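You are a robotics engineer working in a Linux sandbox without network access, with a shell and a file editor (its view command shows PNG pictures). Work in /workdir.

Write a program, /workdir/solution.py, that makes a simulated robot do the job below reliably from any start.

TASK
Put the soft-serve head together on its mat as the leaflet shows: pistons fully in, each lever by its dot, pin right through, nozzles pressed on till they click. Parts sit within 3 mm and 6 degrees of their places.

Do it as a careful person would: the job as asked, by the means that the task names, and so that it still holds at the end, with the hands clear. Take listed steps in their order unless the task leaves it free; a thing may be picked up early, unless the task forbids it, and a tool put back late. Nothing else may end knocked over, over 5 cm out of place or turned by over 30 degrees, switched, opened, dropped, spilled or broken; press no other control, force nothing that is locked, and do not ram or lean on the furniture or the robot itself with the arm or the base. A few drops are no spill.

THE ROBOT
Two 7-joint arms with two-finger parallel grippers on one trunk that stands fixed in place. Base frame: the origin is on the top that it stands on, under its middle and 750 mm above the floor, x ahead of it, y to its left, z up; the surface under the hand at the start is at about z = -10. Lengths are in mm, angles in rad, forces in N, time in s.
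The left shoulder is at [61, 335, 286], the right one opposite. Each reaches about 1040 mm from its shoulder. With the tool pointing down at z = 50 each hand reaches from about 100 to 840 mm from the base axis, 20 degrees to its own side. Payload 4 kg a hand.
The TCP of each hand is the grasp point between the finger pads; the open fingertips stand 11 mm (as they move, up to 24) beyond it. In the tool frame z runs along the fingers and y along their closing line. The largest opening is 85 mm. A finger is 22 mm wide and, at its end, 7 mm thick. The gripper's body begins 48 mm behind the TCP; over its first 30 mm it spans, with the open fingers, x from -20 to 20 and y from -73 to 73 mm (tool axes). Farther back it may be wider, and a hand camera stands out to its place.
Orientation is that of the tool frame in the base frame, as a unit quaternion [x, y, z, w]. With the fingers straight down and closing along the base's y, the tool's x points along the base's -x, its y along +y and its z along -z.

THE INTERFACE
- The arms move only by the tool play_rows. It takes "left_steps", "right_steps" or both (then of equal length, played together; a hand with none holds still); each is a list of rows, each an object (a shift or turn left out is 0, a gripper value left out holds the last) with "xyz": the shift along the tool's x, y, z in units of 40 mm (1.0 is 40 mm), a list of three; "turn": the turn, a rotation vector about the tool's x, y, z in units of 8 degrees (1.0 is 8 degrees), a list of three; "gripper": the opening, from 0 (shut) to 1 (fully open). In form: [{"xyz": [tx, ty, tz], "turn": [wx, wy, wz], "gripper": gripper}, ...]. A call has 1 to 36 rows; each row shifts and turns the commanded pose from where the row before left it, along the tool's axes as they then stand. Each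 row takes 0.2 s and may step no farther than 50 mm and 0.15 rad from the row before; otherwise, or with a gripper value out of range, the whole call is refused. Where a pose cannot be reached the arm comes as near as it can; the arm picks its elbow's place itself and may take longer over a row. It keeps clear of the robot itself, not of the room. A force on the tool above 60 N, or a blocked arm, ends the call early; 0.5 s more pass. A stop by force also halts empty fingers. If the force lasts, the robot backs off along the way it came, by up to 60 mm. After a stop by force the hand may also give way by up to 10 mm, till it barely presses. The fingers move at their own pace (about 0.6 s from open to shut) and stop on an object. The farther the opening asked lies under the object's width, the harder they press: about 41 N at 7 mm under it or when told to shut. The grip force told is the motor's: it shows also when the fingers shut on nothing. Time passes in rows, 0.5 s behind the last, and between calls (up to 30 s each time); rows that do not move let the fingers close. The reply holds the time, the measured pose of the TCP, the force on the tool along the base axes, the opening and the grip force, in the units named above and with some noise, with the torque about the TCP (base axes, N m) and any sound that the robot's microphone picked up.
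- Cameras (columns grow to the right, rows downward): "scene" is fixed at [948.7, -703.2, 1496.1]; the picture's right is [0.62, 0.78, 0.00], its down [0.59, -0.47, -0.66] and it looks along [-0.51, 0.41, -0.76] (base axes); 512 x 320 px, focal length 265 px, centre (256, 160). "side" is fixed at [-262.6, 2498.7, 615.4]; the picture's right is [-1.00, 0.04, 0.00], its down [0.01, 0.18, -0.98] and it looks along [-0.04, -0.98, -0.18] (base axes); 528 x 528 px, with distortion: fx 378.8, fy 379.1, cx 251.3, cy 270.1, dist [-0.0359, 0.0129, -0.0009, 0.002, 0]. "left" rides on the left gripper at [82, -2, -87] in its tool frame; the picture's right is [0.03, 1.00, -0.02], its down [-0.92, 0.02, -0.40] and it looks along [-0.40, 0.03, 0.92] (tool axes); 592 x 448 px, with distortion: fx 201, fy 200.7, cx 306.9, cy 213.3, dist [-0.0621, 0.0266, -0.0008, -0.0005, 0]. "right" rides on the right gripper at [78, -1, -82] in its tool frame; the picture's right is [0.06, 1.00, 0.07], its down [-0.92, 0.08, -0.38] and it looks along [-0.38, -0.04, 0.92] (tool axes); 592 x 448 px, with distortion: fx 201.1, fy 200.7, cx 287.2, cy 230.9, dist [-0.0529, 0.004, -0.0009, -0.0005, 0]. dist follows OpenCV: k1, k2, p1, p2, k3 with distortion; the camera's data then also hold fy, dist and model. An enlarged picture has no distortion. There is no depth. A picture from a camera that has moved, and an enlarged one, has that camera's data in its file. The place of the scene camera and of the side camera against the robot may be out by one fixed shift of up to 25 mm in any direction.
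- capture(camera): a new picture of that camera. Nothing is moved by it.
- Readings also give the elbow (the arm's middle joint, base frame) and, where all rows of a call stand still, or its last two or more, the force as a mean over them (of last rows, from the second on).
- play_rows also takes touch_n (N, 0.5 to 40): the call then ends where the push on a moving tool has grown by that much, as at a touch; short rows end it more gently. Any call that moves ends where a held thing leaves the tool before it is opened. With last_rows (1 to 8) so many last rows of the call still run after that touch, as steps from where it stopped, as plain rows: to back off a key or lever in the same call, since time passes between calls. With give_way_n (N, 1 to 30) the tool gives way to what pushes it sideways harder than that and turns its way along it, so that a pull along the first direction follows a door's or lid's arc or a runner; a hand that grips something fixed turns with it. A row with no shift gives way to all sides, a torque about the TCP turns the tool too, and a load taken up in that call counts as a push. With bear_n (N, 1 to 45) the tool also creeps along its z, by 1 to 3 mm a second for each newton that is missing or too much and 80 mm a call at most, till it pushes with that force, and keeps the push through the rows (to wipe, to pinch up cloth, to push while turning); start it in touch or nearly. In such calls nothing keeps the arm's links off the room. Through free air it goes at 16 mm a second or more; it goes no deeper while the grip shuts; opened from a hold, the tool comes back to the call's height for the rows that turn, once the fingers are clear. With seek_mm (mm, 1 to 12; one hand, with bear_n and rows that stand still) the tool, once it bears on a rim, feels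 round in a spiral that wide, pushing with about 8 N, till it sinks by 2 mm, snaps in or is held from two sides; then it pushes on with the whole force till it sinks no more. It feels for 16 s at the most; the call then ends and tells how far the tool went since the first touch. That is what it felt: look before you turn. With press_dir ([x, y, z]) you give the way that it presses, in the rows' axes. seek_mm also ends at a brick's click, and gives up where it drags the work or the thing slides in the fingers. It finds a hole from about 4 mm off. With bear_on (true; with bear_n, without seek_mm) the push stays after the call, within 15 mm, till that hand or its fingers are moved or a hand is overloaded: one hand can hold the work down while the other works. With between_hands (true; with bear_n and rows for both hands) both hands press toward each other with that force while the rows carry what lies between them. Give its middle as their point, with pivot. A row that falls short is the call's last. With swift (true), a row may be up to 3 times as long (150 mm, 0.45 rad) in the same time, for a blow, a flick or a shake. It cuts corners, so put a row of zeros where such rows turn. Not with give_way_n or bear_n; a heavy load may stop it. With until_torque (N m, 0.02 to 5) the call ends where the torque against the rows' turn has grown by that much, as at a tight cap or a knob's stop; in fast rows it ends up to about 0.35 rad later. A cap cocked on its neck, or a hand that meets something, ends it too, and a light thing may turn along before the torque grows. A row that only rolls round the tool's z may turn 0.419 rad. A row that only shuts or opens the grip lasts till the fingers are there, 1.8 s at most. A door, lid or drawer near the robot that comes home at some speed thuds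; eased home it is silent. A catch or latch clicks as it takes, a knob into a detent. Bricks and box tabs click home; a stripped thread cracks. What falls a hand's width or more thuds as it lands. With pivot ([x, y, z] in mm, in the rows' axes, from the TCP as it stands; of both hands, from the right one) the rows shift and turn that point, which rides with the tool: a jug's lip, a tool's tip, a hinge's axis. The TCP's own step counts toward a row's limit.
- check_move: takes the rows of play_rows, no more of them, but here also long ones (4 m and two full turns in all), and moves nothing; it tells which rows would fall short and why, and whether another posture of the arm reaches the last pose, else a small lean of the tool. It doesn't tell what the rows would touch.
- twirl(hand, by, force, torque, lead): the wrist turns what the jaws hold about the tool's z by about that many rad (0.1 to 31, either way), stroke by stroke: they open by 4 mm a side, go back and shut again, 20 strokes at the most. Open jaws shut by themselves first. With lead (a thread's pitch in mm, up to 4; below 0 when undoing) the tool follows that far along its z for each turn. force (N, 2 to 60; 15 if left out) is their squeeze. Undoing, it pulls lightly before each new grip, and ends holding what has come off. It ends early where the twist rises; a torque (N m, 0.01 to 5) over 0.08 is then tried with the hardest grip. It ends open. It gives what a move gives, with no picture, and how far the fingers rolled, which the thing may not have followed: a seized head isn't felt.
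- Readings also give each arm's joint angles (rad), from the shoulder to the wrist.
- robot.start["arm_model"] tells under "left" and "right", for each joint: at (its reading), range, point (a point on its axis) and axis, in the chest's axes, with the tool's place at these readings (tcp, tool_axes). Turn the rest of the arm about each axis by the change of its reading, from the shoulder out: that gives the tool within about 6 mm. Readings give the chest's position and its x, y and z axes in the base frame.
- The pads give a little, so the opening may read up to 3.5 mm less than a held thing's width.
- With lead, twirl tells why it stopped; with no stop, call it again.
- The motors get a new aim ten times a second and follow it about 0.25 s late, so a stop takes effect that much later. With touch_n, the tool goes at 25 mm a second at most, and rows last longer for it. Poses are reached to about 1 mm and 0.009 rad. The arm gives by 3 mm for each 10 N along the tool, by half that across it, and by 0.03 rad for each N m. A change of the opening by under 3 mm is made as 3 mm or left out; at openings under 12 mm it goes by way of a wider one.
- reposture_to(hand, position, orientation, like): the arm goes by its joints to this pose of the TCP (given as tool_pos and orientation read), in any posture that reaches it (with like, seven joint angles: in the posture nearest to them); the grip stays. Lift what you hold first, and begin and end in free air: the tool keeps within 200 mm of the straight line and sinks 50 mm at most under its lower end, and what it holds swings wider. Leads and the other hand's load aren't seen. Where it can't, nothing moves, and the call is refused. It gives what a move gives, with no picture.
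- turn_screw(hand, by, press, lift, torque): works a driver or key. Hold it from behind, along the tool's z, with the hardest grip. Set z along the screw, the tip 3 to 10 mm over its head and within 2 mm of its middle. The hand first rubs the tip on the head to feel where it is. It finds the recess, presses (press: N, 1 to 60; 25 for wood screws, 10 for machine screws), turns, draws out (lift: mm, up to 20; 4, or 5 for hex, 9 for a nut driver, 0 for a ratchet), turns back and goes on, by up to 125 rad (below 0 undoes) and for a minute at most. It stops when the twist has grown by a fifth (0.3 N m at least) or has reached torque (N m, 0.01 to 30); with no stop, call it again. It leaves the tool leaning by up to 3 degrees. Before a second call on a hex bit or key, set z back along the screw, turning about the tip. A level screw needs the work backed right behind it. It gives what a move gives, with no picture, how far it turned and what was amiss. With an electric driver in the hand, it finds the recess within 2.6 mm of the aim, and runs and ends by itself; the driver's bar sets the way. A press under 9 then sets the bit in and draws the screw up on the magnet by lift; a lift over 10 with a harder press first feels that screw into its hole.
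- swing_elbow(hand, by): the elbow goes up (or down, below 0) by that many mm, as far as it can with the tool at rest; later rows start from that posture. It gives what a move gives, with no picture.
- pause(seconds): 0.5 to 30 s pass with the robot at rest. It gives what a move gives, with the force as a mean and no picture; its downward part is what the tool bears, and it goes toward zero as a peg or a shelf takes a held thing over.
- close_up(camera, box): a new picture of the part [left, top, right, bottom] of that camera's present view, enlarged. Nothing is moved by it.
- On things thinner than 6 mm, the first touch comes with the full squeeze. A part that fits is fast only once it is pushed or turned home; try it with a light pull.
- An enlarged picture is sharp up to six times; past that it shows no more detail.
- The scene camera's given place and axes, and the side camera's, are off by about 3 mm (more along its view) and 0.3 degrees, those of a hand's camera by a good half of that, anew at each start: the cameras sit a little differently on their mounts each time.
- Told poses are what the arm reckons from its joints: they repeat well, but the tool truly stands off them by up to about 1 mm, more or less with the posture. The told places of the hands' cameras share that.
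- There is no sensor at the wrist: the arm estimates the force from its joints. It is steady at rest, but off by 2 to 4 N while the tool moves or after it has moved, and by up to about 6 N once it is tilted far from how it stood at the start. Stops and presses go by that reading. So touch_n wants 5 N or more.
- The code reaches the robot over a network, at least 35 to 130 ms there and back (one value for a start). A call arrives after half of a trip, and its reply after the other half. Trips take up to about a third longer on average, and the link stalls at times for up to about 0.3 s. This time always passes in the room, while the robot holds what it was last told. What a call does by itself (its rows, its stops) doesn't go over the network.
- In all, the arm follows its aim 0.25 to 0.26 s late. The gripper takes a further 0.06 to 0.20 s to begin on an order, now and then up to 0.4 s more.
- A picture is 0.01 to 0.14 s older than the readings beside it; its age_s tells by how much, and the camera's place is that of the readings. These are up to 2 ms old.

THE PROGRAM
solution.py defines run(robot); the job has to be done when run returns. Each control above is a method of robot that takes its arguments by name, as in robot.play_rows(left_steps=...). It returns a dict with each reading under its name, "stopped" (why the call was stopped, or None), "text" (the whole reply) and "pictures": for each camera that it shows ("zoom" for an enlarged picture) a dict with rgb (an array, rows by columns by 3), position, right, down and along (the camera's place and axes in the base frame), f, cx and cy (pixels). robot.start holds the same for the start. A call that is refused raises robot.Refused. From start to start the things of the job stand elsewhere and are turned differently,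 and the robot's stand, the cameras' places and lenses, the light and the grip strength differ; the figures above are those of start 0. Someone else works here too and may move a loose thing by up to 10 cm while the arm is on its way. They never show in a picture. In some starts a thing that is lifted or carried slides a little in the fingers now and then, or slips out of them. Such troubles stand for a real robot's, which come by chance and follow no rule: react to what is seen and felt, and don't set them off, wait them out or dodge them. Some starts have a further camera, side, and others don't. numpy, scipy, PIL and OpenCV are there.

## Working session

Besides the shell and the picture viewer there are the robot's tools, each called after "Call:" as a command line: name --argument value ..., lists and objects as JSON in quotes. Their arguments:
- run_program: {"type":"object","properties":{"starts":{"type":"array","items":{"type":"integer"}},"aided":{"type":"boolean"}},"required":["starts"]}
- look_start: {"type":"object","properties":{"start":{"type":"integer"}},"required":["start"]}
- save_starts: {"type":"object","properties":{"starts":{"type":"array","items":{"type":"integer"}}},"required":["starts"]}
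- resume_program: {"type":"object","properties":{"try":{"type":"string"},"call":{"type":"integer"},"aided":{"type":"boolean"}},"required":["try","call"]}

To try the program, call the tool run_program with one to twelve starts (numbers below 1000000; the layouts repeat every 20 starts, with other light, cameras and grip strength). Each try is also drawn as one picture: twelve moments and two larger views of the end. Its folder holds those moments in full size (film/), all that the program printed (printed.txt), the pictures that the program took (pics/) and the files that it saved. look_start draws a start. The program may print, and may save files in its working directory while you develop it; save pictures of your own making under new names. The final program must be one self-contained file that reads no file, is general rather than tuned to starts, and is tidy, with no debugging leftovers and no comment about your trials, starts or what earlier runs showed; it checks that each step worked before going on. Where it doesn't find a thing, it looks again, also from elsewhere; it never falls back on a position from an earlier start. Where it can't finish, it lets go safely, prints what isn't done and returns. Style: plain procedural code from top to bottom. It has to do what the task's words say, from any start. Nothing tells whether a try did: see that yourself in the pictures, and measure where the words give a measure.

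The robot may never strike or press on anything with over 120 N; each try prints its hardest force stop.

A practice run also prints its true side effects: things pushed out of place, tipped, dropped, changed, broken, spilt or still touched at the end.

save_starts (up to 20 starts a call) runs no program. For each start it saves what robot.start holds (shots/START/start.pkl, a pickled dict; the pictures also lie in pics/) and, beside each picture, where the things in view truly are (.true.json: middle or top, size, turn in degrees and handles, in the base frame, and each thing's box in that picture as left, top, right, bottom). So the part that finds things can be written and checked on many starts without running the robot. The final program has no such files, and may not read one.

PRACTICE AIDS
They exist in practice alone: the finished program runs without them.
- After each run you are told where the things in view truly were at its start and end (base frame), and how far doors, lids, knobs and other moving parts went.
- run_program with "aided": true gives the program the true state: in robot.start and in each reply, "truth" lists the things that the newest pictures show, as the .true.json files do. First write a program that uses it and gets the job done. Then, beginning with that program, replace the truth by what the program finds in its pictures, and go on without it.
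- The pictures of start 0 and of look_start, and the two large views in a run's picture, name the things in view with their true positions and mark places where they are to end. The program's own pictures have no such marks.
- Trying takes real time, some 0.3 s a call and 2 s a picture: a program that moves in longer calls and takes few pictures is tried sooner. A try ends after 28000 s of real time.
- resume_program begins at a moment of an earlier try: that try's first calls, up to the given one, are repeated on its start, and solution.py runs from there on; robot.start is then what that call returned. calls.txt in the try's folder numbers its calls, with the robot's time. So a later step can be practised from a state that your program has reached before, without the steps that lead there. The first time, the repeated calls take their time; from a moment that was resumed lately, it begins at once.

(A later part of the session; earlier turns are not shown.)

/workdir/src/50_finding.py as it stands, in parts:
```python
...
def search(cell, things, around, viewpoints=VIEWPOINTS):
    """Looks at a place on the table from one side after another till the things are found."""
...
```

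View /workdir/v/a.jpg

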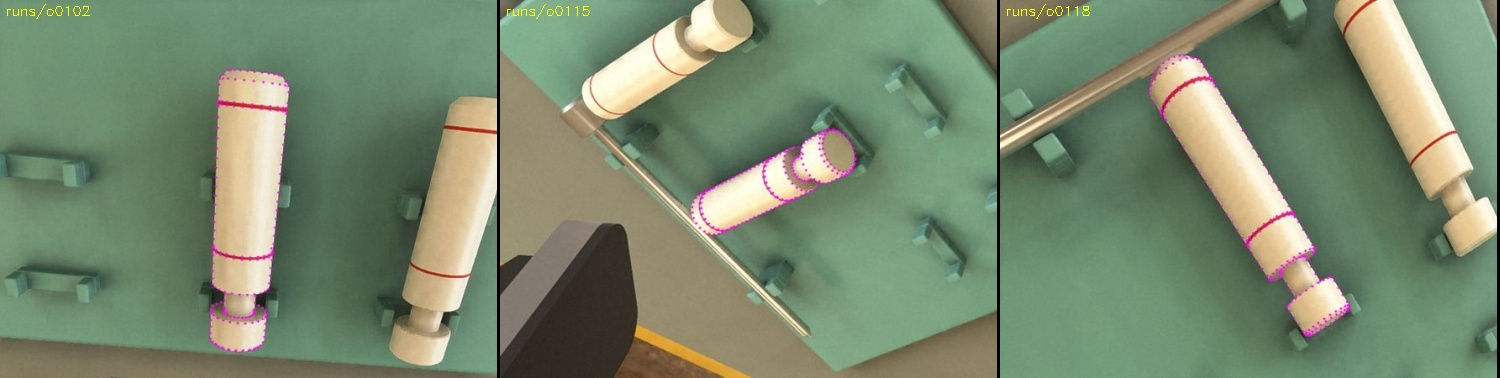

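```bash
cd /workdir && cat > dev/touch.py <<'EOF'
import sys, re, glob, collections
def nums(s): return [float(x) for x in re.findall(r'-?\d+\.?\d*', s)]
tot = collections.Counter()
for f in sorted(glob.glob('/workdir/runs/0[2-9]*/log.txt')):
    if int(f.split('/')[-2][:3]) < int(sys.argv[1]): continue
    L = open(f).read().splitlines(); pick = ''
    for i, l in enumerate(L):
        if 'best_pick' in l: pick = l.split('->')[1]
        if 'hand_over  ' in l: pick = 'HANDOVER'
        m = re.search(r'#(\d+).*glide (\w+) 25 10 (True|False) off \[(.*?)\].* F \[(.*?)\] oth', l)
        if m:
            off, F = nums(m[4]), nums(m[5]); nxt = next((x for x in L[i:i+4] if 'close_on' in x), '')
            kind = nxt.split('close_on')[-1].strip(); tot[kind.split()[-3] if kind else ''] += 1
            if sum(x*x for x in off) ** .5 > 1.6 or sum(x*x for x in F) ** .5 > 7.5 or 'False' in nxt:
                print(f.split('/')[-2], '#' + m[1], m[3], off, F, kind, re.sub(r'\s+', ' ', pick)[10:80])
print(tot)
EOF
python dev/touch.py 24; cat src/60_planning.py
```

```text
024_start130 #545 True [-0.18, -1.25, 4.09] [-2.89, -0.57, 6.0] left pin -> True t tool=<[ 18.5 0. 162.8] z[-1. 0. -0.] x[ 0. 0. -1.]> width=16.08 open
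024_start133 #141 True [0.01, -0.37, 4.89] [-1.73, 2.33, 8.4] left piston -> True t tool=<[15.4 0. 86.9] z[-1. 0. -0.] x[ 0. 0. -1.]> width=20.55 openin
024_start135 #134 False [-0.41, -0.11, 7.96] [-2.08, -0.32, 0.5] left piston -> True t tool=<[14.8 4. 91.6] z[-0.97 -0.26 -0. ] x[ 0. 0. -1.]> width=21.67 
024_start139 #133 True [0.16, 0.26, 5.48] [-2.0, 2.2, 8.9] left piston -> True t tool=<[15.3 0. 94.3] z[-1. 0. -0.] x[ 0. 0. -1.]> width=22.32 openin
027_start148 #65 True [0.03, 0.13, -0.1] [0.43, 1.24, 2.2] left piston -> False t tool=<[15.3 0. 91.2] z[-1. 0. -0.] x[ 0. 0. -1.]> width=21.57 openin
027_start148 #83 True [-0.17, -0.22, -0.24] [2.4, 0.89, 1.1] left piston -> False t tool=<[15.3 0. 91.2] z[-1. 0. -0.] x[ 0. 0. -1.]> width=21.57 openin
027_start148 #139 True [-0.14, -0.32, -0.45] [-0.18, 1.25, 0.4] left piston -> False t tool=<[15.3 0. 91.2] z[-1. 0. -0.] x[ 0. 0. -1.]> width=21.57 openin
027_start148 #158 True [-0.38, 0.18, 0.2] [0.6, 1.62, 0.1] left piston -> False t tool=<[15.3 0. 91.2] z[-1. 0. -0.] x[ 0. 0. -1.]> width=21.57 openin
027_start148 #177 True [-0.83, 0.19, -0.1] [0.2, 1.08, 0.7] left piston -> False t tool=<[15.9 9.2 91.2] z[-0.87 -0.5 -0. ] x[ 0. 0. -1.]> width=21.57 
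027_start148 #196 True [-0.97, 0.33, -0.23] [0.56, 0.81, 0.2] left piston -> False t tool=<[17.7 -4.7 91.2] z[-0.97 0.26 -0. ] x[ 0. -0. -1.]> width=21.5
027_start150 #95 True [0.07, -0.41, -0.14] [-0.49, -0.75, 0.4] left piston -> False t tool=<[15.3 0. 93.5] z[-1. 0. -0.] x[ 0. 0. -1.]> width=22.12 openin
027_start150 #113 True [0.17, -0.14, -0.46] [-0.91, -0.91, -0.4] left piston -> False t tool=<[15.3 0. 93.5] z[-1. 0. -0.] x[ 0. 0. -1.]> width=22.12 openin
027_start150 #131 True [-0.66, -0.46, -0.22] [-0.44, 1.46, 1.3] left piston -> False t tool=<[17.7 -4.7 93.5] z[-0.97 0.26 -0. ] x[ 0. -0. -1.]> width=22.1
027_start150 #199 True [-0.38, 0.11, -0.55] [-0.83, -0.21, 0.9] left piston -> False t tool=<[15.3 0. 93.5] z[-1. 0. -0.] x[ 0. 0. -1.]> width=22.12 openin
027_start150 #217 True [-0.82, -0.07, -0.47] [0.49, -0.96, 0.7] left piston -> False t tool=<[15.3 0. 93.5] z[-1. 0. -0.] x[ 0. 0. -1.]> width=22.12 openin
027_start150 #235 True [-0.36, 0.32, 0.41] [-1.33, 0.66, 1.1] left piston -> False t tool=<[15.9 9.2 93.5] z[-0.87 -0.5 -0. ] x[ 0. 0. -1.]> width=22.12 
027_start151 #302 True [-0.42, -0.15, 1.88] [0.16, -0.52, 3.0] right stopper -> True ht tool=<[18.5 0. 7.7] z[-1. 0. -0.] x[ 0. 0. -1.]> width=9.20 opening
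027_start158 #64 True [0.14, 0.13, 5.59] [-3.61, 3.09, 9.8] left piston -> True t tool=<[15.2 0. 98.8] z[-1. 0. -0.] x[ 0. 0. -1.]> width=23.38 openin
027_start158 #98 False [-1.46, -0.71, 7.95] [-2.11, 1.49, 3.5] left piston -> True t tool=<[14.7 3.9 98.8] z[-0.97 -0.26 -0. ] x[ 0. 0. -1.]> width=23.38
027_start158 #131 False [-0.87, -0.05, 6.22] [-1.41, 2.39, 0.8] left piston -> True t tool=<[15.2 0. 98.8] z[-1. 0. -0.] x[ 0. 0. -1.]> width=23.38 openin
028_start168 #510 True [0.23, 0.4, -0.67] [-0.44, 0.93, -1.9] left nozzle -> False t tool=<[14.9 4. -0.1] z[-0.84 -0.22 0.5 ] x[0.48 0.13 0.87]> width=29
028_start176 #138 False [-1.33, -0.91, 8.04] [0.55, 0.56, 0.0] left piston -> True t tool=<[15.3 0. 93.5] z[-1. 0. -0.] x[ 0. 0. -1.]> width=21.65 openin
028_start179 #65 False [-0.53, 0.15, 8.39] [-0.58, 2.53, 0.5] left piston -> True t tool=<[15.3 0. 96.8] z[-1. 0. -0.] x[ 0. 0. -1.]> width=22.42 openin
032_start196 #63 True [0.83, 0.15, 4.49] [-0.66, 0.53, 7.9] left piston -> False t tool=<[15.3 0. 93.3] z[-1. 0. -0.] x[ 0. 0. -1.]> width=21.62 openin
032_start196 #153 True [0.64, 0.36, 6.19] [-2.14, 0.26, 8.7] left piston -> True t tool=<[15.3 0. 93.3] z[-1. 0. -0.] x[ 0. 0. -1.]> width=21.62 openin
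032_start198 #364 True [-0.21, -0.08, -1.02] [0.31, -0.5, -1.8] right brown lever -> False ht tool=<[-19.7 -24. 11.7] z[ 1. -0. 0.] x[0. 1. 0.]> width=23.39 open
032_start198 #395 True [-0.11, -0.24, -0.5] [0.4, 0.11, -1.2] right brown lever -> False ht tool=<[-19.7 -24. 11.7] z[ 1. -0. 0.] x[0. 1. 0.]> width=23.39 open
033_start180 #313 True [-0.36, -0.07, 0.32] [0.9, -0.28, 0.7] right nozzle -> False ht tool=<[22.1 5.9 14.4] z[-0.97 -0.26 -0. ] x[-0. -0. 1.]> width=28.8
033_start201 #105 True [-0.2, 0.28, 4.52] [-2.1, -0.38, 9.9] left piston -> False t tool=<[15.4 0. 88.2] z[-1. 0. -0.] x[ 0. 0. -1.]> width=20.42 openin
033_start206 #127 True [0.06, 0.23, -0.47] [-0.99, -0.68, 2.8] left piston -> False t tool=<[20.6 0. 94.4] z[-0.97 0. -0.26] x[ 0.26 0. -0.97]> width=20.5
033_start209 #340 True [1.04, 2.09, 2.66] [0.11, 2.6, 6.7] right stopper -> True ht tool=<[18.4 -4.9 38.1] z[-0.68 0.18 -0.71] x[ 0.68 -0.18 -0.71]> wi
Counter({'lever': 326, 'piston': 246, 'nozzle': 227, 'stopper': 127, 'pin': 59, '': 1})
# ---------------------------------------------------------------- choosing grips
# Where a part may be gripped: height on its axis, its width there, and angles of the tool
# (0 comes along the axis from the outer end, 90 from the side).

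GRIP_PLACES = {
    "piston": [(90, 22, (45, 60, 75, 90)), (95, 22, (75, 90)), (36, 22, (60, 90, 120)), (12, 22, (135, 180))],
    "nozzle": [(15, 30, (30, 45, 60, 75, 90)), (9, 30, (105, 120, 135, 180))],
    "stopper": [(31, 16, (0, 15)), (28, 16, (30, 45, 60, 90)), (8, 9.5, (90, 135, 180))],
    "lever": [(66, 17, (0, 15, 30, 45, 60, 90)), (53, 17, (60, 90, 120)), (40, 17, (60, 75, 90, 105, 120))],
    "pin": [(z, 16 if z > 154 else 5.6, (60, 75, 90, 105, 120)) for z in (162, 112, 85, 62)],
}
# Pairs of flat faces: their middle, the line along which the fingers close, the width and a cost.
FLATS = {
    "lever": [((0, 7, 13), Y, 37.7, 0.3), ((0, 3, 11), X, 11.6, 0.3), ((0, 22, -7), Y, 8, 2),
              ((0, 22, -4), X, 11.6, 1), ((0, 20, 2.5), Z, 37, 3), ((0, -16, 11), Z, 22, 2),
              ((0, 0, 37.5), Z, 75, 2.5)],
    "nozzle": [((0, 0, 11.5), Z, 23, 1)],
    "stopper": [((0, 0, 17.5), Z, 35, 1)],
}
# Ever bolder ways to go for a part: extra opening, room kept from loose parts and from the boards, and a cost.
CAUTIONS = [(16, 4, 0.7, 0), (9, 1.5, 0.7, 0.4), (9, 1.5, -0.7, 3), (6, -3, -1.5, 14)]
# Spots on the pads: how far off their middle line, how far from the fingertip, and a cost.
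PAD_SPOTS = [(0, 9, 0.0), (0, 6, 0.2), (0, 3, 1.3), (0, 1, 3.5), (7, 4.5, 1.0), (-7, 4.5, 1.0)]
ROLLS = np.array([frame(axes=turn(angle * DEG * Z)) for angle in range(0, 360, 15)])
STROKE = {"piston": 66, "nozzle": 12, "stopper": 19.3, "lever": 20, "pin": 154}
MAY_LET_GO = {"piston": (0,), "nozzle": (0,), "stopper": (0, 3, 9), "lever": (0,), "pin": (0, 60, 88, 110)}
TWISTS = {"piston": 2, "stopper": 4, "pin": 1}
SEATING_HAND = {"piston": "left", "nozzle": "right"}
STANDOFF, HOVER = 4, 50


def tool_on_axis(height, angle, flip, across, depth, width):
    """The tool's pose, in a part's frame, with a spot of its pads on the part's axis."""
    toward = -np.cos(angle * DEG) * Z - np.sin(angle * DEG) * X
    axes = np.stack([np.cross(flip * Y, toward), flip * Y, toward], 1)
    return frame(height * Z, axes) @ frame((-across, 0, depth - fingertip(width)))


def grips_of(part):
    """The ways to grip a part. Each has a tool pose, in the part's frame, for every side to come from."""
    grips = []
    for height, width, angles in GRIP_PLACES[part.kind]:
        for angle, flip, (across, depth, cost) in itertools.product(angles, (1, -1), PAD_SPOTS):
            tool = tool_on_axis(height * part.scale, angle, flip, across, depth, width * part.scale)
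            unseen_tip = tool[2, 0] > 0 and part.kind in ("piston", "pin")
            at_the_edge = across != 0 and not 40 < angle % 90 < 65
            overhung = part.kind == "pin" and height > 154
            if part.kind == "lever" or not at_the_edge:
                grips.append(Record(tools=ROLLS @ tool, width=width * part.scale,
                                    cost=cost + unseen_tip + at_the_edge + overhung * (2 + 8 * cost)))
    for centre, line, width, extra in FLATS.get(part.kind, ()):
        rolls = np.array([frame(part.scale * np.array(centre), turn(a * DEG * line)) for a in range(0, 360, 15)])
        closing = frame(axes=np.stack([np.roll(line, -1), line, np.roll(line, 1)], 1))
        for flip, (across, depth, cost) in itertools.product((1, -1), PAD_SPOTS):
            tool = closing @ tool_on_axis(0, 0, flip, across, depth, width * part.scale)
            grips.append(Record(tools=rolls @ tool, width=width * part.scale, cost=cost + extra))
    return grips


def awkwardness(hand, tools, most_lean=62):
    """A cost for each tool pose: how much it leans and strains the arm; inf is out of reach."""
    lean = np.arccos(np.clip(-tools[..., 2, 2], -1, 1))
    costs, fair = np.full(lean.shape, np.inf), lean < most_lean * DEG
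    if fair.any():
        costs[fair] = postures(hand, tools[fair])[1] + 1.5 * lean[fair] ** 2
    return costs


def seat_pose(cell, part):
    return cell.block.pose @ part.seat


def placing_costs(cell, hand, part, tools):
    """Costs of seating the part with these tool poses on it, for each roll that it may end in."""
    seats = seat_pose(cell, part) @ (ROLLS[:1] if part.kind == "lever" else ROLLS)
    start = advanced(seats, STROKE[part.kind] * part.scale + STANDOFF) @ tools[..., None, :, :]
    ends = (frame(HOVER * Z) @ start, seats @ tools[..., None, :, :])
    barred = 0 if SEATING_HAND.get(part.kind, hand) == hand else np.inf
    return np.maximum(*(awkwardness(hand, end) for end in ends)) + barred


def best_placing(cell, hand, part, tool, width, room=1.5):
    """The roll with which to seat a part so held and those to which it can be twisted from there,
    and how far short of home to let it go."""
    costs = placing_costs(cell, hand, part, tool)
    points = surroundings(cell, [part], near=seat_pose(cell, part))

    def fits(i, short):
        seat = seat_pose(cell, part) @ ROLLS[i]
        rooms = (clearance(cell, gripper_shape(round(width + spare)), advanced(seat, out) @ tool, points, 2)
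                 for out in np.linspace(short, STROKE[part.kind], 3) * part.scale for spare in (0, 12))
        return np.isfinite(costs[i]) and all(r > room for r in rooms) and arm_fits(cell, hand, seat @ tool)

    for short, i in itertools.product(MAY_LET_GO[part.kind], np.argsort(costs)):
        if fits(i, short):
            steps = np.arange(TWISTS.get(part.kind, 0)) + 1
            runs = [list(itertools.takewhile(lambda j: fits(j, short), (i + way * steps) % len(costs))) for way in (1, -1)]
            first, second = sorted(runs, key=lambda run: (-len(run), costs[run].sum()))
            return Record(rolls=collections.deque(ROLLS[[i] + (first + second)[:len(steps)]]), short=short * part.scale)
    return None


def can_grip(cell, part, tool, width, opening, from_parts, from_boards):
    """Whether the fingers can close on the lying part without meeting its support or neighbours."""
    pose, floor = part.pose @ tool, np.clip(lowest(part.form, part.pose), cell.table, cell.table + BOARD + 1)
    opened, closed = gripper_shape(round(width + opening)), gripper_shape(round(width))
    if min(lowest(closed, pose), lowest(opened, pose)) < floor + from_boards:
        return False
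    if distance_to(opened, tool, part.form.skin).min() < 1.5 or distance_to(closed, tool, part.form.skin).min() < -1.5:
        return False
    for thing in known(cell, [part]):
        wanted = {"leaflet": 7 + from_parts, "block": 2}.get(thing.kind, from_parts if thing.colour else from_boards)
        if any(clearance(cell, form, pose, skin_of(thing), 15, floor=False) < wanted for form in (opened, closed)):
            return False
    return True


def best_handover(cell, giver, part, tool, width, room=3.5):
    """Where a part so held can be offered, and how the other hand then takes it to seat it."""
    taker, grips = OTHER[giver], grips_of(part)
    takes = np.array([grip.tools for grip in grips])
    costs = placing_costs(cell, taker, part, takes if part.kind == "lever" else takes[:, :1]).min(-1)
    costs = costs + np.array([grip.cost for grip in grips])[:, None] + 2 * (takes[..., :3, 2] @ tool[:3, 2]) ** 2
    giver_skin = apply(tool, gripper_shape(round(width + 14)).skin)
    giver_skin = np.vstack([giver_skin, apply(tool, gripper_shape(round(width)).skin)])
    tried = 0
    for i, j in zip(*np.unravel_index(np.argsort(costs, axis=None), costs.shape)):
        if np.isinf(costs[i, j]) or tried > 5:
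            break
        forms = [gripper_shape(round(grips[i].width + spare)) for spare in (0, 18)]
        if all(distance_to(form, takes[i, j], giver_skin).min() > room for form in forms):
            if best_placing(cell, taker, part, takes[i, j], grips[i].width):
                tried += 1
                offer = best_offer(cell, part, {giver: tool, taker: takes[i, j]})
                if offer is not None:
                    return Record(offer=offer, tool=takes[i, j], width=grips[i].width)
    return None


def all_tool_turns(leans):
    return np.array([frame(axes=tool_axes(heading(side * DEG), lean * DEG, heading(toward * DEG)))
                     for lean in leans for toward in range(0, 360, 30 if lean else 360)
                     for side in range(0, 360, 20)])


def best_offer(cell, part, tools):
    """A pose of the part in the air at which both hands can hold it as given."""
    points = surroundings(cell, [part])
    places = [(x, cell.block.pose[1, 3] / 2 + y, z) for x in (470, 560) for y in (-110, 0, 110) for z in (130, 190)]
    turns = all_tool_turns((15, 30, 45, 60, 75)) @ frame(axes=tools["left"][:3, :3].T)
    poses = np.vstack([frame(place) @ turns @ frame(-middle(part.form, np.eye(4))) for place in places])
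    costs = poses[:, 2, 3] / 200
    for hand in HANDS:
        fair = np.isfinite(costs)
        costs[fair] += awkwardness(hand, advanced(poses[fair] @ tools[hand], -HOVER / 2), 80)
    for pose in poses[np.argsort(costs)[:min(60, np.isfinite(costs).sum())]]:
        held = {hand: pose @ tools[hand] for hand in HANDS}
        ways = {hand: postures(hand, [held[hand], advanced(held[hand], -HOVER)]) for hand in HANDS}
        spine = arm_spine("right", held["right"], forward("right", ways["right"][0][0])[1])
        rooms = [clearance(cell, part.form, pose, points, 25)]
        for hand, (joints, strain) in ways.items():
            rooms += [clearance(cell, gripper_shape(40), held[hand], points, 25), 30 - strain.max(),
                      arm_clearance(cell, hand, held[hand], joints[0], spine if hand == "left" else None)]
        if min(rooms) >= 25:
            return pose
    return None


def best_pick(cell, part):
    """The hand and grip to pick the part with: one that can seat it, else one that can hand it
    over, else any by which it can be laid down afresh."""
    grips = grips_of(part)
    tools = np.array([grip.tools for grip in grips])
    tools_to_seat = tools if part.kind == "lever" else tools[:, :1]
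    costs, hovers = [], advanced(part.pose @ tools, -HOVER)
    repeats = sum(norm(hovers[..., :3, 3] - place) < 25 for place in part.tried)
    for hand in HANDS:
        pick = np.maximum(awkwardness(hand, part.pose @ tools), awkwardness(hand, hovers))
        pick += np.array([grip.cost for grip in grips])[:, None] + 3 * repeats * (repeats - 1)
        seat = placing_costs(cell, hand, part, tools_to_seat).min(-1)
        costs.append([[pick + rest + extra for *_, extra in CAUTIONS] for rest in (seat, 3.5, 12)])
    costs, verdicts = np.array(costs), {}
    order = np.argsort(costs, axis=None)[:np.isfinite(costs).sum()]
    for h, way, caution, i, j in zip(*np.unravel_index(order, costs.shape)):
        hand, tool, width = HANDS[h], tools[i, j], grips[i].width
        key = (h, way, i, j if part.kind == "lever" and way == 0 else 0)
        if (verdicts.get(key, True) and can_grip(cell, part, tool, width, *CAUTIONS[caution][:3])
                and arm_fits(cell, hand, part.pose @ tool)):
            verdicts[key] = way == 2 or (best_placing, best_handover)[way](cell, hand, part, tool, width)
            if verdicts[key]:
                return Record(hand=hand, tool=tool, width=width, opening=width + CAUTIONS[caution][0])
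    return None


def off_face(tool, outward):
    """Where a hand waits before its fingertips touch a face."""
    return advanced(shifted(tool, 6 * outward), -HOVER)


def wrist_lever(hand, joints, way):
    """The longest lever by which a push at the fingertips loads one of the wrist's joints, which are the weakest."""
    tool, elbow, wrist = forward(hand, joints)
    torque, forearm = np.cross(tool[:3, 3] - wrist, way), unit(wrist - elbow)
    return max(abs(torque @ forearm), abs(torque @ unit(np.cross(forearm, tool[:3, 2]))))


def best_push(cell, hand, face, stroke=0, but=(), other_tools=(), other_gap=0):
    """The pose at which shut fingertips touch a face, to back it or to push it a stroke along its -z.

    The other hand is to be at its given poses meanwhile.
    """
    touches, outward = [tool_on_axis(0, 0, 1, 0, 0, 0)], face[:3, 2]
    for angle, flip in itertools.product((25, 40, 55, 70, 82, 90, 105, 120), (1, -1)):
        overhang = 7 * np.tan(max(angle - 90, 0) * DEG)
        touches.append(tool_on_axis(overhang, angle, flip, -11 * flip, 5 * (angle >= 90), 0))
    tools = (face @ ROLLS[:, None] @ np.array(touches)).reshape(-1, 4, 4)
    way = [frame((2 - share * stroke) * outward) for share in (0, 0.5, 1)]
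    costs = np.max([awkwardness(hand, poses) for poses in (advanced(tools, -HOVER), tools, way[-1] @ tools)], 0)
    joints = postures(hand, tools)[0]
    costs += np.maximum([wrist_lever(hand, q, outward) - 150 for q in joints], 0) / 50
    costs += 5 * np.maximum(tools[:, :3, 2] @ outward + 0.1, 0) + 0.3 * tools[:, :3, 0] @ outward
    costs += 0.1 * joint_travel(cell, hand, joints)
    points = surroundings(cell, but, near=face)
    others = np.reshape([apply(pose, gripper_shape(round(other_gap)).skin) for pose in other_tools], (-1, 3))
    for tool in tools[np.argsort(costs)[:np.isfinite(costs).sum()]]:
        poses = [off_face(tool, outward)] + [move @ tool for move in way]
        if (all(clearance(cell, gripper_shape(0), pose, points, 6) > room for pose, room in zip(poses, (5, 1, 1, 1)))
                and all(clearance(cell, gripper_shape(0), pose, others, 16, floor=False) >= 16 for pose in poses)
                and all(arm_fits(cell, hand, pose, other) for pose in poses for other in [None, *other_tools])):
            return tool
    return None


def best_rake(cell, part):
    """The hand, the pose of its shut fingertips on top of a lying part, and the shift that draws it into the open."""
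    skin, points = apply(part.pose, part.form.skin), surroundings(cell, [part], near=part.pose)
    top = skin[skin[:, 2] > skin[:, 2].max() - 1.5].mean(0)
    beside = points[points[:, 2] > skin[:, 2].min() + 3]
    ways = sorted(spokes(24), key=lambda way: -sum(
        clearance(cell, part.form, shifted(part.pose, far * way), beside, 30, floor=False) for far in (5, 10, 15)))
    for way in ways[:6]:
        tools = np.array([frame(top - 5 * way + fingertip(0) * Z, tool_axes(side * way)) for side in (1, -1)])
        costs = np.array([awkwardness(hand, tools) for hand in HANDS])
        for h, i in zip(*np.unravel_index(np.argsort(costs, axis=None), costs.shape)):
            poses = [advanced(tools[i], -HOVER), tools[i], shifted(tools[i], 28 * way)]
            if all(clearance(cell, gripper_shape(0), pose, points, 2) > 1 and arm_fits(cell, HANDS[h], pose) for pose in poses):
                return HANDS[h], tools[i], 28 * way
    return None


def best_rest(cell, hand, part, view):
    """A tool pose that lays the held part low on a spot where the view shows bare table."""
    form, points = gripper_shape(round(finger_gap(cell, hand)) + 12), surroundings(cell, [part], hand)
    turns = all_tool_turns((0, 15, 30, 45, 60))
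    centres = np.array([middle(part.form, t @ part.in_hand) for t in turns])
    depths = np.array([min(lowest(form, t) - 1, lowest(part.form, t @ part.in_hand)) for t in turns])
    spots = level_grid((560, 0), 520, 20, cell.table)[:, 15:-15].reshape(-1, 3)
    pixels = project(view, spots[:, None] + level_grid((0, 0), 48, 8, 0).reshape(-1, 3))
    bare = (likeness(view, sample(view.rgb, pixels), "grey") * sample(view.free, pixels) > 0.25).all(1)
    spots = [spot for spot in spots[bare] if norm(points[:, :2] - spot[:2]).min() > 70]
    for spot in sorted(spots, key=lambda spot: norm(spot - part.pose[:3, 3]))[:48:3]:
        tools = turns.copy()
        tools[:, :3, 3] = spot - np.c_[centres[:, :2], depths]
        costs = awkwardness(hand, tools) + 0.6 * (centres[:, 2] - depths)
        for tool in tools[np.argsort(costs)[:min(20, np.isfinite(costs).sum())]]:
            bodies = ((form, tool), (part.form, tool @ part.in_hand))
            if all(clearance(cell, *body, points, 15, floor=False) >= 15 for body in bodies) and arm_fits(cell, hand, tool):
                return tool
    return None
```

```bash
cd /workdir && cat src/20_shapes.py; grep -n "board\|BOARD\|rack" src/[358]*.py
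```

```text
# ---------------------------------------------------------------- the things, at nominal size
# Block: x runs along the row of bores, y from the spouts to the bores' mouths, z up from its foot.
# Parts: z runs from the end that goes in first (a lever: from its hub's foot) to the outer end.

MAT, BOARD = 6, 9.5
STATIONS = (-52, 0, 52)
COLOURS = ("brown", "yellow", "pink")


def block_shape():
    pieces = [box((-83, 83), (-36, 36), (0, 48), 3)]
    for side in (-1, 1):
        pieces.append(circle((26 * side, -15, 48), Z, 5.2))
        for inner, outer in ((6.6, 45.4), (58.6, 74.9)):
            pieces += [box((inner * side, outer * side), (18.2, 35.9), (48, 67.7)),
                       circle((inner * side, 28, 59), -side * X, 3.6),
                       circle((outer * side, 28, 59), side * X, 3.6)]
    spout = lathe([(0, 11), (10, 11), (12, 9)])
    for x in STATIONS:
        pieces += [circle((x, -12, 48.1), Z, 7.5), circle((x, 36, 24), Y, 11.5),
                   circle((x, -48, 24), -Y, 6.5),
                   placed(spout, frame((x, -36, 24), axes_along(-Y, X)))]
    return join(pieces)


def lever_shape():
    return join([box((-5.8, 5.8), (-11.9, 15.9), (0.1, 21.9)), box((-5.8, 5.8), (16, 25.8), (7, 18.9)),
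                 box((-5.8, 5.8), (18, 26), (-13, 7)), box((-4, 4), (20, 24), (-17, -16)),
                 circle((5.8, 4, 11), X, 4.2), circle((-5.8, 4, 11), -X, 4.2),
                 lathe([(22, 4), (33, 4), (33, 6.8), (37, 8.5), (71.2, 8.5), (75, 6)])])


def piston_shape():
    body = lathe([(0, 8.5), (2.5, 11), (69.7, 11), (69.7, 6), (81.3, 6), (81.3, 11), (93, 11),
                  (94, 10)], 3)
    return join([body] + [shape(lathe([(z - 0.5, 11), (z + 0.5, 11)]).edges) for z in (9, 56)])


def nozzle_shape():
    """Its mouth has a chamfer, which only the body behind it can hide."""
    body, behind = (lathe([(z, 15), (18, 15), (23, 9)]) for z in (0, 1.4))
    return join([shape(body.edges, body.walls, behind.hulls, body.skin),
                 circle((0, 0, 0), -Z, 12.8), circle((0, 0, 1.4), -Z, 11.3)])


def lever_board_shape():
    pieces = [box((-130, 130), (-110, 110), (0, 9.5), 3.5), box((-60, 60), (-95, -71), (9.5, 32))]
    for x in (-75, 0, 75):
        pieces += [box((x - 12, x + 12), (-28, -2), (9.5, 30)), box((x - 15, x + 15), (58, 77.5), (9.5, 14))]
        for side in (-1, 1):
            pieces += [box((x + 6.7 * side, x + 12 * side), (-28, -2), (30, 40)),
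                       box((x + 15.5 * side, x + 18.5 * side), (58, 77.5), (9.5, 22.5))]
    return join(pieces)


def piston_board_shape():
    pieces = [box((-130, 130), (-100, 100), (0, 9.5), 3.5)]
    for x, y, side in itertools.product((-75, 0, 75), (-24.5, -68.5), (-1, 1)):
        pieces.append(box((x + 11.4 * side, x + 15.7 * side), (y - 4, y + 4), (9.5, 26)))
    for x, side in itertools.product((-50, 50), (-1, 1)):
        pieces.append(box((x - 4, x + 4), (72 + 3.5 * side, 72 + 9.6 * side), (9.5, 29.5)))
    return join(pieces)


def leaflet_shape():
    """The sheet, facing along x with the middle of its foot at the origin, and the room that its stand takes."""
    sheet = placed(box((-3, 0), (-210, 210), (0, 297), 10), frame(axes=turn(-27 * DEG * Y)))
    return join([sheet, shape(skin=box((-190, -70), (-210, 210), (0, 130), 16).skin)])


SHAPES = {
    "block": block_shape(),
    "piston": piston_shape(),
    "nozzle": nozzle_shape(),
    "stopper": lathe([(0, 3.6), (2, 4.75), (19.3, 4.75), (19.3, 8), (33.4, 8), (34.9, 6.5)], 1.2),
    "lever": lever_shape(),
    "pin": join([lathe([(0, 0.6), (6, 2.8)], 0.5), lathe([(6, 2.8), (154, 2.8)], 5),
                 lathe([(154, 7.9), (168.2, 7.9), (170, 6.5)], 1)]),
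    "lever board": lever_board_shape(),
    "piston board": piston_board_shape(),
    "leaflet": leaflet_shape(),
}


def new_thing(kind, colour=None, scale=1.0, seat=None):
    """A thing of the job. Its pose is None while that isn't known.

    A part's seat is its place in the block's frame, and in_block its pose there once it is put in.
    """
    return Record(kind=kind, colour=colour, scale=scale, form=placed(SHAPES[kind], np.eye(4), scale),
                  pose=None, last_seen=np.array([570.0, 0, 0]), seat=seat, in_block=None,
                  home=False, clicked=False, presses=0, attempts=0, tried=[])


def resize(thing, scale):
    thing.scale, thing.form = scale, placed(SHAPES[thing.kind], np.eye(4), scale)


def fingertip(gap):
    """How far the fingertips stand beyond the TCP at an opening."""
    return np.sqrt(57.15 ** 2 - (gap / 2 - 5.8) ** 2) - 32.6


def pads_shape():
    """The open fingers' pads in the tool frame, with only their straight, free edges."""
    pads = join([box((-11, 11), (42.6 * side, 50.1 * side), (-26.3, 11.2), 1.5) for side in (-1, 1)])
    x, y, z = pads.edges[:, :3].T
    pads.edges = pads.edges[((abs(x) < 6) | (z < 6)) & ((abs(y) < 50) | (z > 0))]
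    return pads


PADS = pads_shape()
FULL_GAP = 85


@functools.cache
def gripper_shape(gap):
    half, tip = min(gap, FULL_GAP) / 2, fingertip(min(gap, FULL_GAP))
    pieces = [box((-20, 20), (-42, 42), (-95, -48), 8), lathe([(-230, 42), (-150, 39), (-92, 39)], 8),
              box((-55, -30), (-18, 18), (-122, -78), 8), box((62, 102), (-25, 25), (-120, -76), 8),
              box((30, 70), (-15, 15), (-128, -98), 8), box((30, 74), (-48, 48), (-165, -132), 8)]
    for side in (-1, 1):
        pieces += [box((-11, 11), (side * half, side * (half + 7.5)), (tip - 38, tip)),
                   box((-8, 8), (side * (half + 7), side * (half + 13.5)), (tip - 40, tip - 6), 4),
                   box((-14, 14), (side * half, side * (half + 16)), (tip - 60, tip - 37), 4),
                   box((-14, 14), (side * (half + 14), side * (half + 34)), (-60, tip - 43), 4),
                   box((-20, 20), (side * 8, side * (half + 14)), (-80, tip - 58), 6),
                   box((-14, 14), (side * 40, side * (62 + 0.3 * half)), (-95, -38), 6)]
    return join(pieces)


src/30_vision.py:79:    track = pixels[:, None] + steps[:, None] * normal[:, None]
src/30_vision.py:80:    along_u, along_v = (sample(slope, track) for slope in view.slopes)
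src/50_finding.py:67:    "lever board": [(rectangle(118, 98, 9), "green", 1), (rectangle(145, 125, 0), "green", -1)],
src/50_finding.py:68:    "piston board": [(rectangle(118, 88, 9), "green", 1), (rectangle(145, 115, 0), "green", -1)],
src/85_survey.py:76:    """Finds the two drying boards and the parts on and about them."""
src/85_survey.py:77:    for name, side, kinds in (("piston board", 1, ("piston", "pin")),
src/85_survey.py:78:                              ("lever board", -1, ("nozzle", "stopper", "lever"))):
src/85_survey.py:79:        board, place = new_thing(name, scale=cell.block.scale), apply(cell.block.pose, (30, 290 * side, 0))
src/85_survey.py:83:        cell.things.append(board)
src/85_survey.py:84:        search(cell, [board] + parts, place)
```

```bash
cd /workdir && cat src/85_survey.py; python dev/lg.py 033_start206 100 240 'glide' | cut -c1-200
```

```text
# ---------------------------------------------------------------- the job

def new_cell(robot):
    """All that is known of the robot and the things before it."""
    block, leaflet = new_thing("block"), new_thing("leaflet")
    cell = Record(robot=robot, reading=robot.start, table=-7.0, block=block, leaflet=leaflet,
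                  things=[block, leaflet], parts=[], held=dict.fromkeys(HANDS), clicks=0,
                  mount={hand: np.zeros(6) for hand in HANDS},
                  camera={hand: camera_in_tool(robot.start, hand) for hand in HANDS})
    cell.aim = {hand: tool_pose(cell, hand) for hand in HANDS}
    return cell


def rise_to_overview(cell):
    for hand in HANDS:
        tool = tool_pose(cell, hand)
        glide(cell, hand, shifted(tool, max(0, 335 - tool[2, 3]) * Z), 200)
        glide(cell, hand, frame((490, 330 * SIDE[hand], 350), tool[:3, :3]), 200)
    for hand in HANDS:
        axes = tool_axes(heading(70 * DEG * SIDE[hand]), 32 * DEG, heading(100 * DEG * SIDE[hand]))
        swing_to(cell, hand, postures(hand, [frame((560, 250 * SIDE[hand], 330), axes)])[0][0])


def read_dots(cell, views):
    """The colours of the dots on the block, along its x."""
    block = cell.block
    dots = apply(block.pose, block.scale * np.array([(x, -12, 48.2) for x in STATIONS]))
    seen = np.array([tint_of(sample(view.rgb, project(view, dots[None])))[0] for view in views
                     if len(visible(view, dots, [(block.form, block.pose)])) == 3]).reshape(-1, 3, 3)
    return min(itertools.permutations(COLOURS),
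               key=lambda order: ((seen - [TINTS[colour][0] for colour in order]) ** 2).sum())


def list_parts(scale, colours):
    """The parts in the leaflet's order, each with its seat."""
    def part(kind, colour, origin, axis):
        return new_thing(kind, colour, scale, frame(scale * np.array(origin), axes_along(axis, X)))

    levers = [part("lever", colour, (x, 24, 48), Z) for x, colour in zip(STATIONS, colours)]
    return ([part("piston", "white", (x, -30, 24), Y) for x in STATIONS]
            + [part("nozzle", "black", (x, -36, 24), -Y) for x in STATIONS]
            + [part("stopper", "blue", (x, -15, 28.7), Z) for x in (-26, 26)]
            + sorted(levers, key=lambda lever: COLOURS.index(lever.colour))
            + [part("pin", "steel", (-79, 28, 58.6), X)])


def survey_block(cell):
    """Finds the block and the leaflet, and from the block the job's size and the table's height."""
    block, pad_views = cell.block, []
    rise_to_overview(cell)
    for hand in HANDS:
        pad_views.append(look_at(cell, hand, apply(tool_pose(cell, hand), PADS.skin), 6))
        pad_views[-1].screens = []
    calibrate(cell, pad_views, [])
    wides = [look_round(cell, hand) for hand in HANDS]
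    if not find_level(cell, block, wides, block.last_seen, 300):
        find_again(cell, block)
    if not find_level(cell, cell.leaflet, wides, block.pose[:3, 3] - 180 * X, 260):
        search(cell, [cell.leaflet], block.pose[:3, 3] - 180 * X, [(20, 60, 480), (60, 55, 480)])
    views = [look_at(cell, hand, skin_of(block), 30) for hand in HANDS]
    for azimuth, elevation, distance, camera_side in ((115, 56, 250, 70), (60, 64, 220, -15)):
        for hand in HANDS:
            if watch(cell, hand, middle(block.form, block.pose), slope_up(azimuth * SIDE[hand], elevation),
                     distance, 2 * heading(camera_side * DEG * SIDE[hand])):
                views.append(look_at(cell, hand, skin_of(block), 25))
    size_block(cell, views)
    calibrate(cell, pad_views, views)
    if edge_score(views, block.form, block.pose) < 0.5:
        raise lose(block, "can't be made out")
    cell.table = block.pose[2, 3] - MAT
    cell.parts = list_parts(block.scale, read_dots(cell, views))
    cell.things += cell.parts


def survey_parts(cell):
    """Finds the two drying boards and the parts on and about them."""
    for name, side, kinds in (("piston board", 1, ("piston", "pin")),
                              ("lever board", -1, ("nozzle", "stopper", "lever"))):
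        board, place = new_thing(name, scale=cell.block.scale), apply(cell.block.pose, (30, 290 * side, 0))
        parts = [part for part in cell.parts if part.kind in kinds]
        for part in parts:
            part.last_seen = place
        cell.things.append(board)
        search(cell, [board] + parts, place)


def attempt(cell, step, *arguments):
    """Takes a step; after a setback the hands are lifted clear. Tells if it went through."""
    try:
        step(cell, *arguments)
        return True
    except Setback as setback:
        print(setback)
        attempt(cell, withdraw)
        return False


def assemble(cell):
    """Fits the parts in their order, and looks the head over before the levers, before the pin and at the end."""
    while (part := next((part for part in cell.parts if not part.home), None)) and part.attempts < 12:
        part.attempts += 1
        if holder_of(cell, part) and part.attempts % 2:
            attempt(cell, lay_down, holder_of(cell, part), part)
        attempt(cell, fit_part, part)
        if part.home and any(part is cell.parts[i] for i in (7, 10, 11)):
            attempt(cell, look_over, parts_in_block(cell))


def run(robot):
    cell = new_cell(robot)
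    if not any(attempt(cell, survey_block) for _ in range(3)):
        print("Not done: the whole job, for want of the block.")
        return
    survey_parts(cell)
    assemble(cell)
    for hand in HANDS * 3:
        if cell.held[hand]:
            attempt(cell, lay_down, hand, cell.held[hand])
    attempt(cell, part_hands)
    undone = [name_of(part) for part in cell.parts if not part.home]
    print("Not done: " + ", ".join(undone) if undone else "The head is put together.")
231 #102 f block 0.75 g1 moved [0.2 -1.4 0.3] 0.1deg err[1 0 -1] 
233 #105 f block 0.73 g1 moved [-0.2 0.8 0.8] 0deg err[0.8 0.9 -0.5] 
236 #107 press  
239 #111 press -> False
244 #115 look_over [piston] 
251 #121 f block 0.72 g1 moved [-0.6 -0.4 0.1] 0deg err[0.2 0.5 -1.1] 
251 #121 f piston 0.61 g1 moved [0 0.3 0] 0deg err[-0.7 0 -0.4] seat[0.1 0 0.3] tilt[0 0]
251 #121 f piston NO 0.61 g8 err[-0.7 0 -0.4] seat[0.1 0 0.3] tilt[0 0]
251 #121 f piston NO 0.18 g33 err[-0.7 0 -0.4] seat[0.1 0 0.3] tilt[0 0]
251 #121 fit_part piston 
251 #121 pick_up piston 
251 #121 best_pick piston -> {hand=left tool=<[20.6 0 94.4] z[-1 0 -0.3] x[0.3 0 -1]> width=20.6 opening=36.6}
267 #124 f piston 0.80 g9 err[0.5 0.3 -0.5] seat[22.4 3.1 365] tilt[-9.8 0.1]
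276 #128 close_on left piston -> False
276 #128 let_go left 36.6 
278 #130 LOSE the piston didn't come between the fingers
278 #130 withdraw 
278 #130 fit_part piston 
278 #130 find_again piston 
285 #131 stand_aside left -> True
293 #133 stand_aside right -> True
293 #133 search  [piston] [547.47 234.2
301 #140 recognise piston 75% [137, 140] <[549.1 278.6 22.4] z[-0.1 -1 0] x[0 0 1]> err[-0.1 0.8 0.5]
301 #140 pick_up piston 
301 #140 best_pick piston -> {hand=left tool=<[20.6 0 94.4] z[-1 0 -0.3] x[0.3 0 -1]> width=20.6 opening=36.6}
312 #143 f piston 0.79 g9 err[0.5 0.9 -0.3] seat[22.7 2.9 365.6] tilt[-11.3 0.1]
317 #147 close_on left piston -> True
317 #147 grab left 19.9
318 #149 f piston 0.73 g1 moved [-0.6 -0.1 -0.2] 0.2deg err[0.3 0.4 -0.6] 
318 #149 insert  left piston 
330 #152 f block 0.67 g1 moved [0.8 0.4 0.5] 0deg err[0.9 0.9 -0.8] 
330 #152 f piston 0.73 g1 moved [0 -0.2 -0.1] 0deg err[0.1 1.2 -0.5] seat[-1.3 -24.6 70.7] tilt[0 0.1]
330 #152 brace  right piston [
337 #156 f block 0.77 g1 moved [-0.7 -0.6 0.2] 0deg err[0.3 0.3 -1.1] 
340 #158 enter  [left] piston 
340 #159 f block 0.68 g1 moved [0.6 0.5 0.5] 0deg err[0.9 0.8 -0.8] 
340 #159 f piston 0.72 g1 moved [0 0 0.1] 0.1deg err[0.4 0.5 -0.3] seat[-0.9 -24.7 71] tilt[-0.1 0.1]
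341 #161 f block 0.67 g1 moved [-0.2 0.1 0.6] 0deg err[0.7 0.9 -0.7] 
341 #161 f piston 0.71 g1 moved [-0.1 0.2 -0.1] 0.1deg err[0.3 1.1 -0.8] seat[0.5 -0.1 65.3] tilt[0 0.1]
345 #164 f block 0.70 g1 moved [-0.1 0.1 0.9] 0deg err[0.6 1 -0.4] 
345 #164 f piston 0.64 g1 moved [-0.5 -0.1 0.2] 0.2deg err[0.6 0.3 -0.2] seat[-0.4 0.4 39.3] tilt[0 0.3]
345 #164 feed  left piston 
348 #166 f block 0.80 g1 moved [0 -0.1 0.8] 0deg err[0.6 1 -0.5] 
348 #166 press  
351 #169 press -> False
351 #169 let_go left 31.9 
355 #174 f block 0.80 g1 moved [0.3 0.1 0.6] 0deg err[0.9 1.1 -0.6] 
355 #174 f piston 0.59 g1 moved [-0.1 0 0] 0deg err[1.1 0.4 0.2] seat[-0.1 0 0] tilt[0 0]
355 #174 f piston NO 0.59 g8 err[1.1 0.4 0.2] seat[-0.1 0 0] tilt[0 0]
355 #174 f piston NO 0.22 g14 err[1.1 0.4 0.2] seat[-0.1 0 0] tilt[0 0]
355 #174 fit_part piston 
355 #174 pick_up piston 
355 #174 best_pick piston -> {hand=left tool=<[19.9 -5.3 94.4] z[-0.9 0.2 -0.3] x[0.2 -0.1 -1]> width=20.6 opening=36.6}
368 #177 f piston 0.80 g9 err[1.2 1.2 -0.4] 
372 #181 close_on left piston -> True
372 #181 grab left 20.3
374 #183 f piston 0.72 g1 moved [-0.5 0.6 -0.5] 1.1deg err[0.7 1.1 -0.4] 
374 #183 insert  left piston 
375 #185 TEXT reposture_to stopped (left hand): the held thing left the tool; the commanded pose is now the measured one
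379 #185 LOSE the piston slipped out of the fingers
379 #185 withdraw 
379 #185 fit_part piston 
379 #185 find_again piston 
379 #186 TEXT reposture_to heard: thud
383 #186 stand_aside left -> True
387 #188 stand_aside right -> True
387 #188 search  [piston] [638.24 188.0
396 #197 recognise piston 10% [192, 197] None 
396 #198 recognise piston 12% [192, 198] None 
396 #200 recognise piston 9% [193, 200] None 
396 #201 recognise piston 12% [192, 201] None 
421 #206 recognise piston 15% [200, 206] None 
421 #206 recognise piston 10% [193, 206] None 
421 #208 recognise piston 16% [193, 208] None 
421 #208 recognise piston 47% [199, 208] None 
443 #213 search  [piston] [720 160   0]
452 #221 recognise piston 32% [217, 221] <[648.1 -14.7 52.2] z[-0.1 -0.8 -0.6] x[-0.1 -0.6 0.8]> err[76.5 -6 0.1]
452 #221 pick_up piston 
452 #221 best_pick piston -> None
452 #221 make_room piston 
452 #221 LOSE the piston lies where the fingers can't get at it
452 #221 withdraw 
452 #221 fit_part piston 
452 #221 look_over [piston piston piston] 
470 #226 f block 0.68 g1 moved [0.2 -0.9 0.5] 0.1deg err[1.1 0.2 -0.7] 
470 #226 f piston 0.57 g1 moved [0 0.4 0] 0deg err[0.2 -0.2 0] seat[0.1 0 0.4] tilt[0 0]
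470 #226 f piston NO 0.57 g8 err[0.2 -0.2 0] seat[0.1 0 0.4] tilt[0 0]
470 #226 f piston NO 0.20 g33 err[0.2 -0.2 0] seat[0.1 0 0.4] tilt[0 0]
470 #226 f piston 0.56 g1 moved [-0.2 0.6 0] 0deg err[1.2 0.1 0] seat[-0.1 0 0.6] tilt[0 0]
470 #226 f piston NO 0.56 g8 err[1.2 0.1 0] seat[-0.1 0 0.6] tilt[0 0]
470 #226 f piston NO 0.22 g33 err[1.2 0.1 0] seat[-0.1 0 0.6] tilt[0 0]
470 #226 f piston NO 0.07 g
470 #226 f piston NO 0.09 g
470 #226 f piston NO 0.07 g
478 #230 f block 0.71 g1 moved [0.5 0.1 0.7] 0deg err[1.6 0.3 -0.5] 
478 #230 f piston NO 0.04 g
478 #230 f piston NO 0.03 g
478 #230 f piston NO 0.10 g
493 #235 f block 0.68 g1 moved [-0.9 0.3 0.3] 0.1deg err[0.7 0.6 -0.9] 
493 #235 f piston NO 0.12 g
493 #235 f piston NO 0.10 g
493 #235 f piston NO 0.06 g
493 #235 find_again piston 
497 #236 stand_aside left -> True
501 #237 stand_aside right -> True
501 #237 search  [piston] [643.52 -49.0
```

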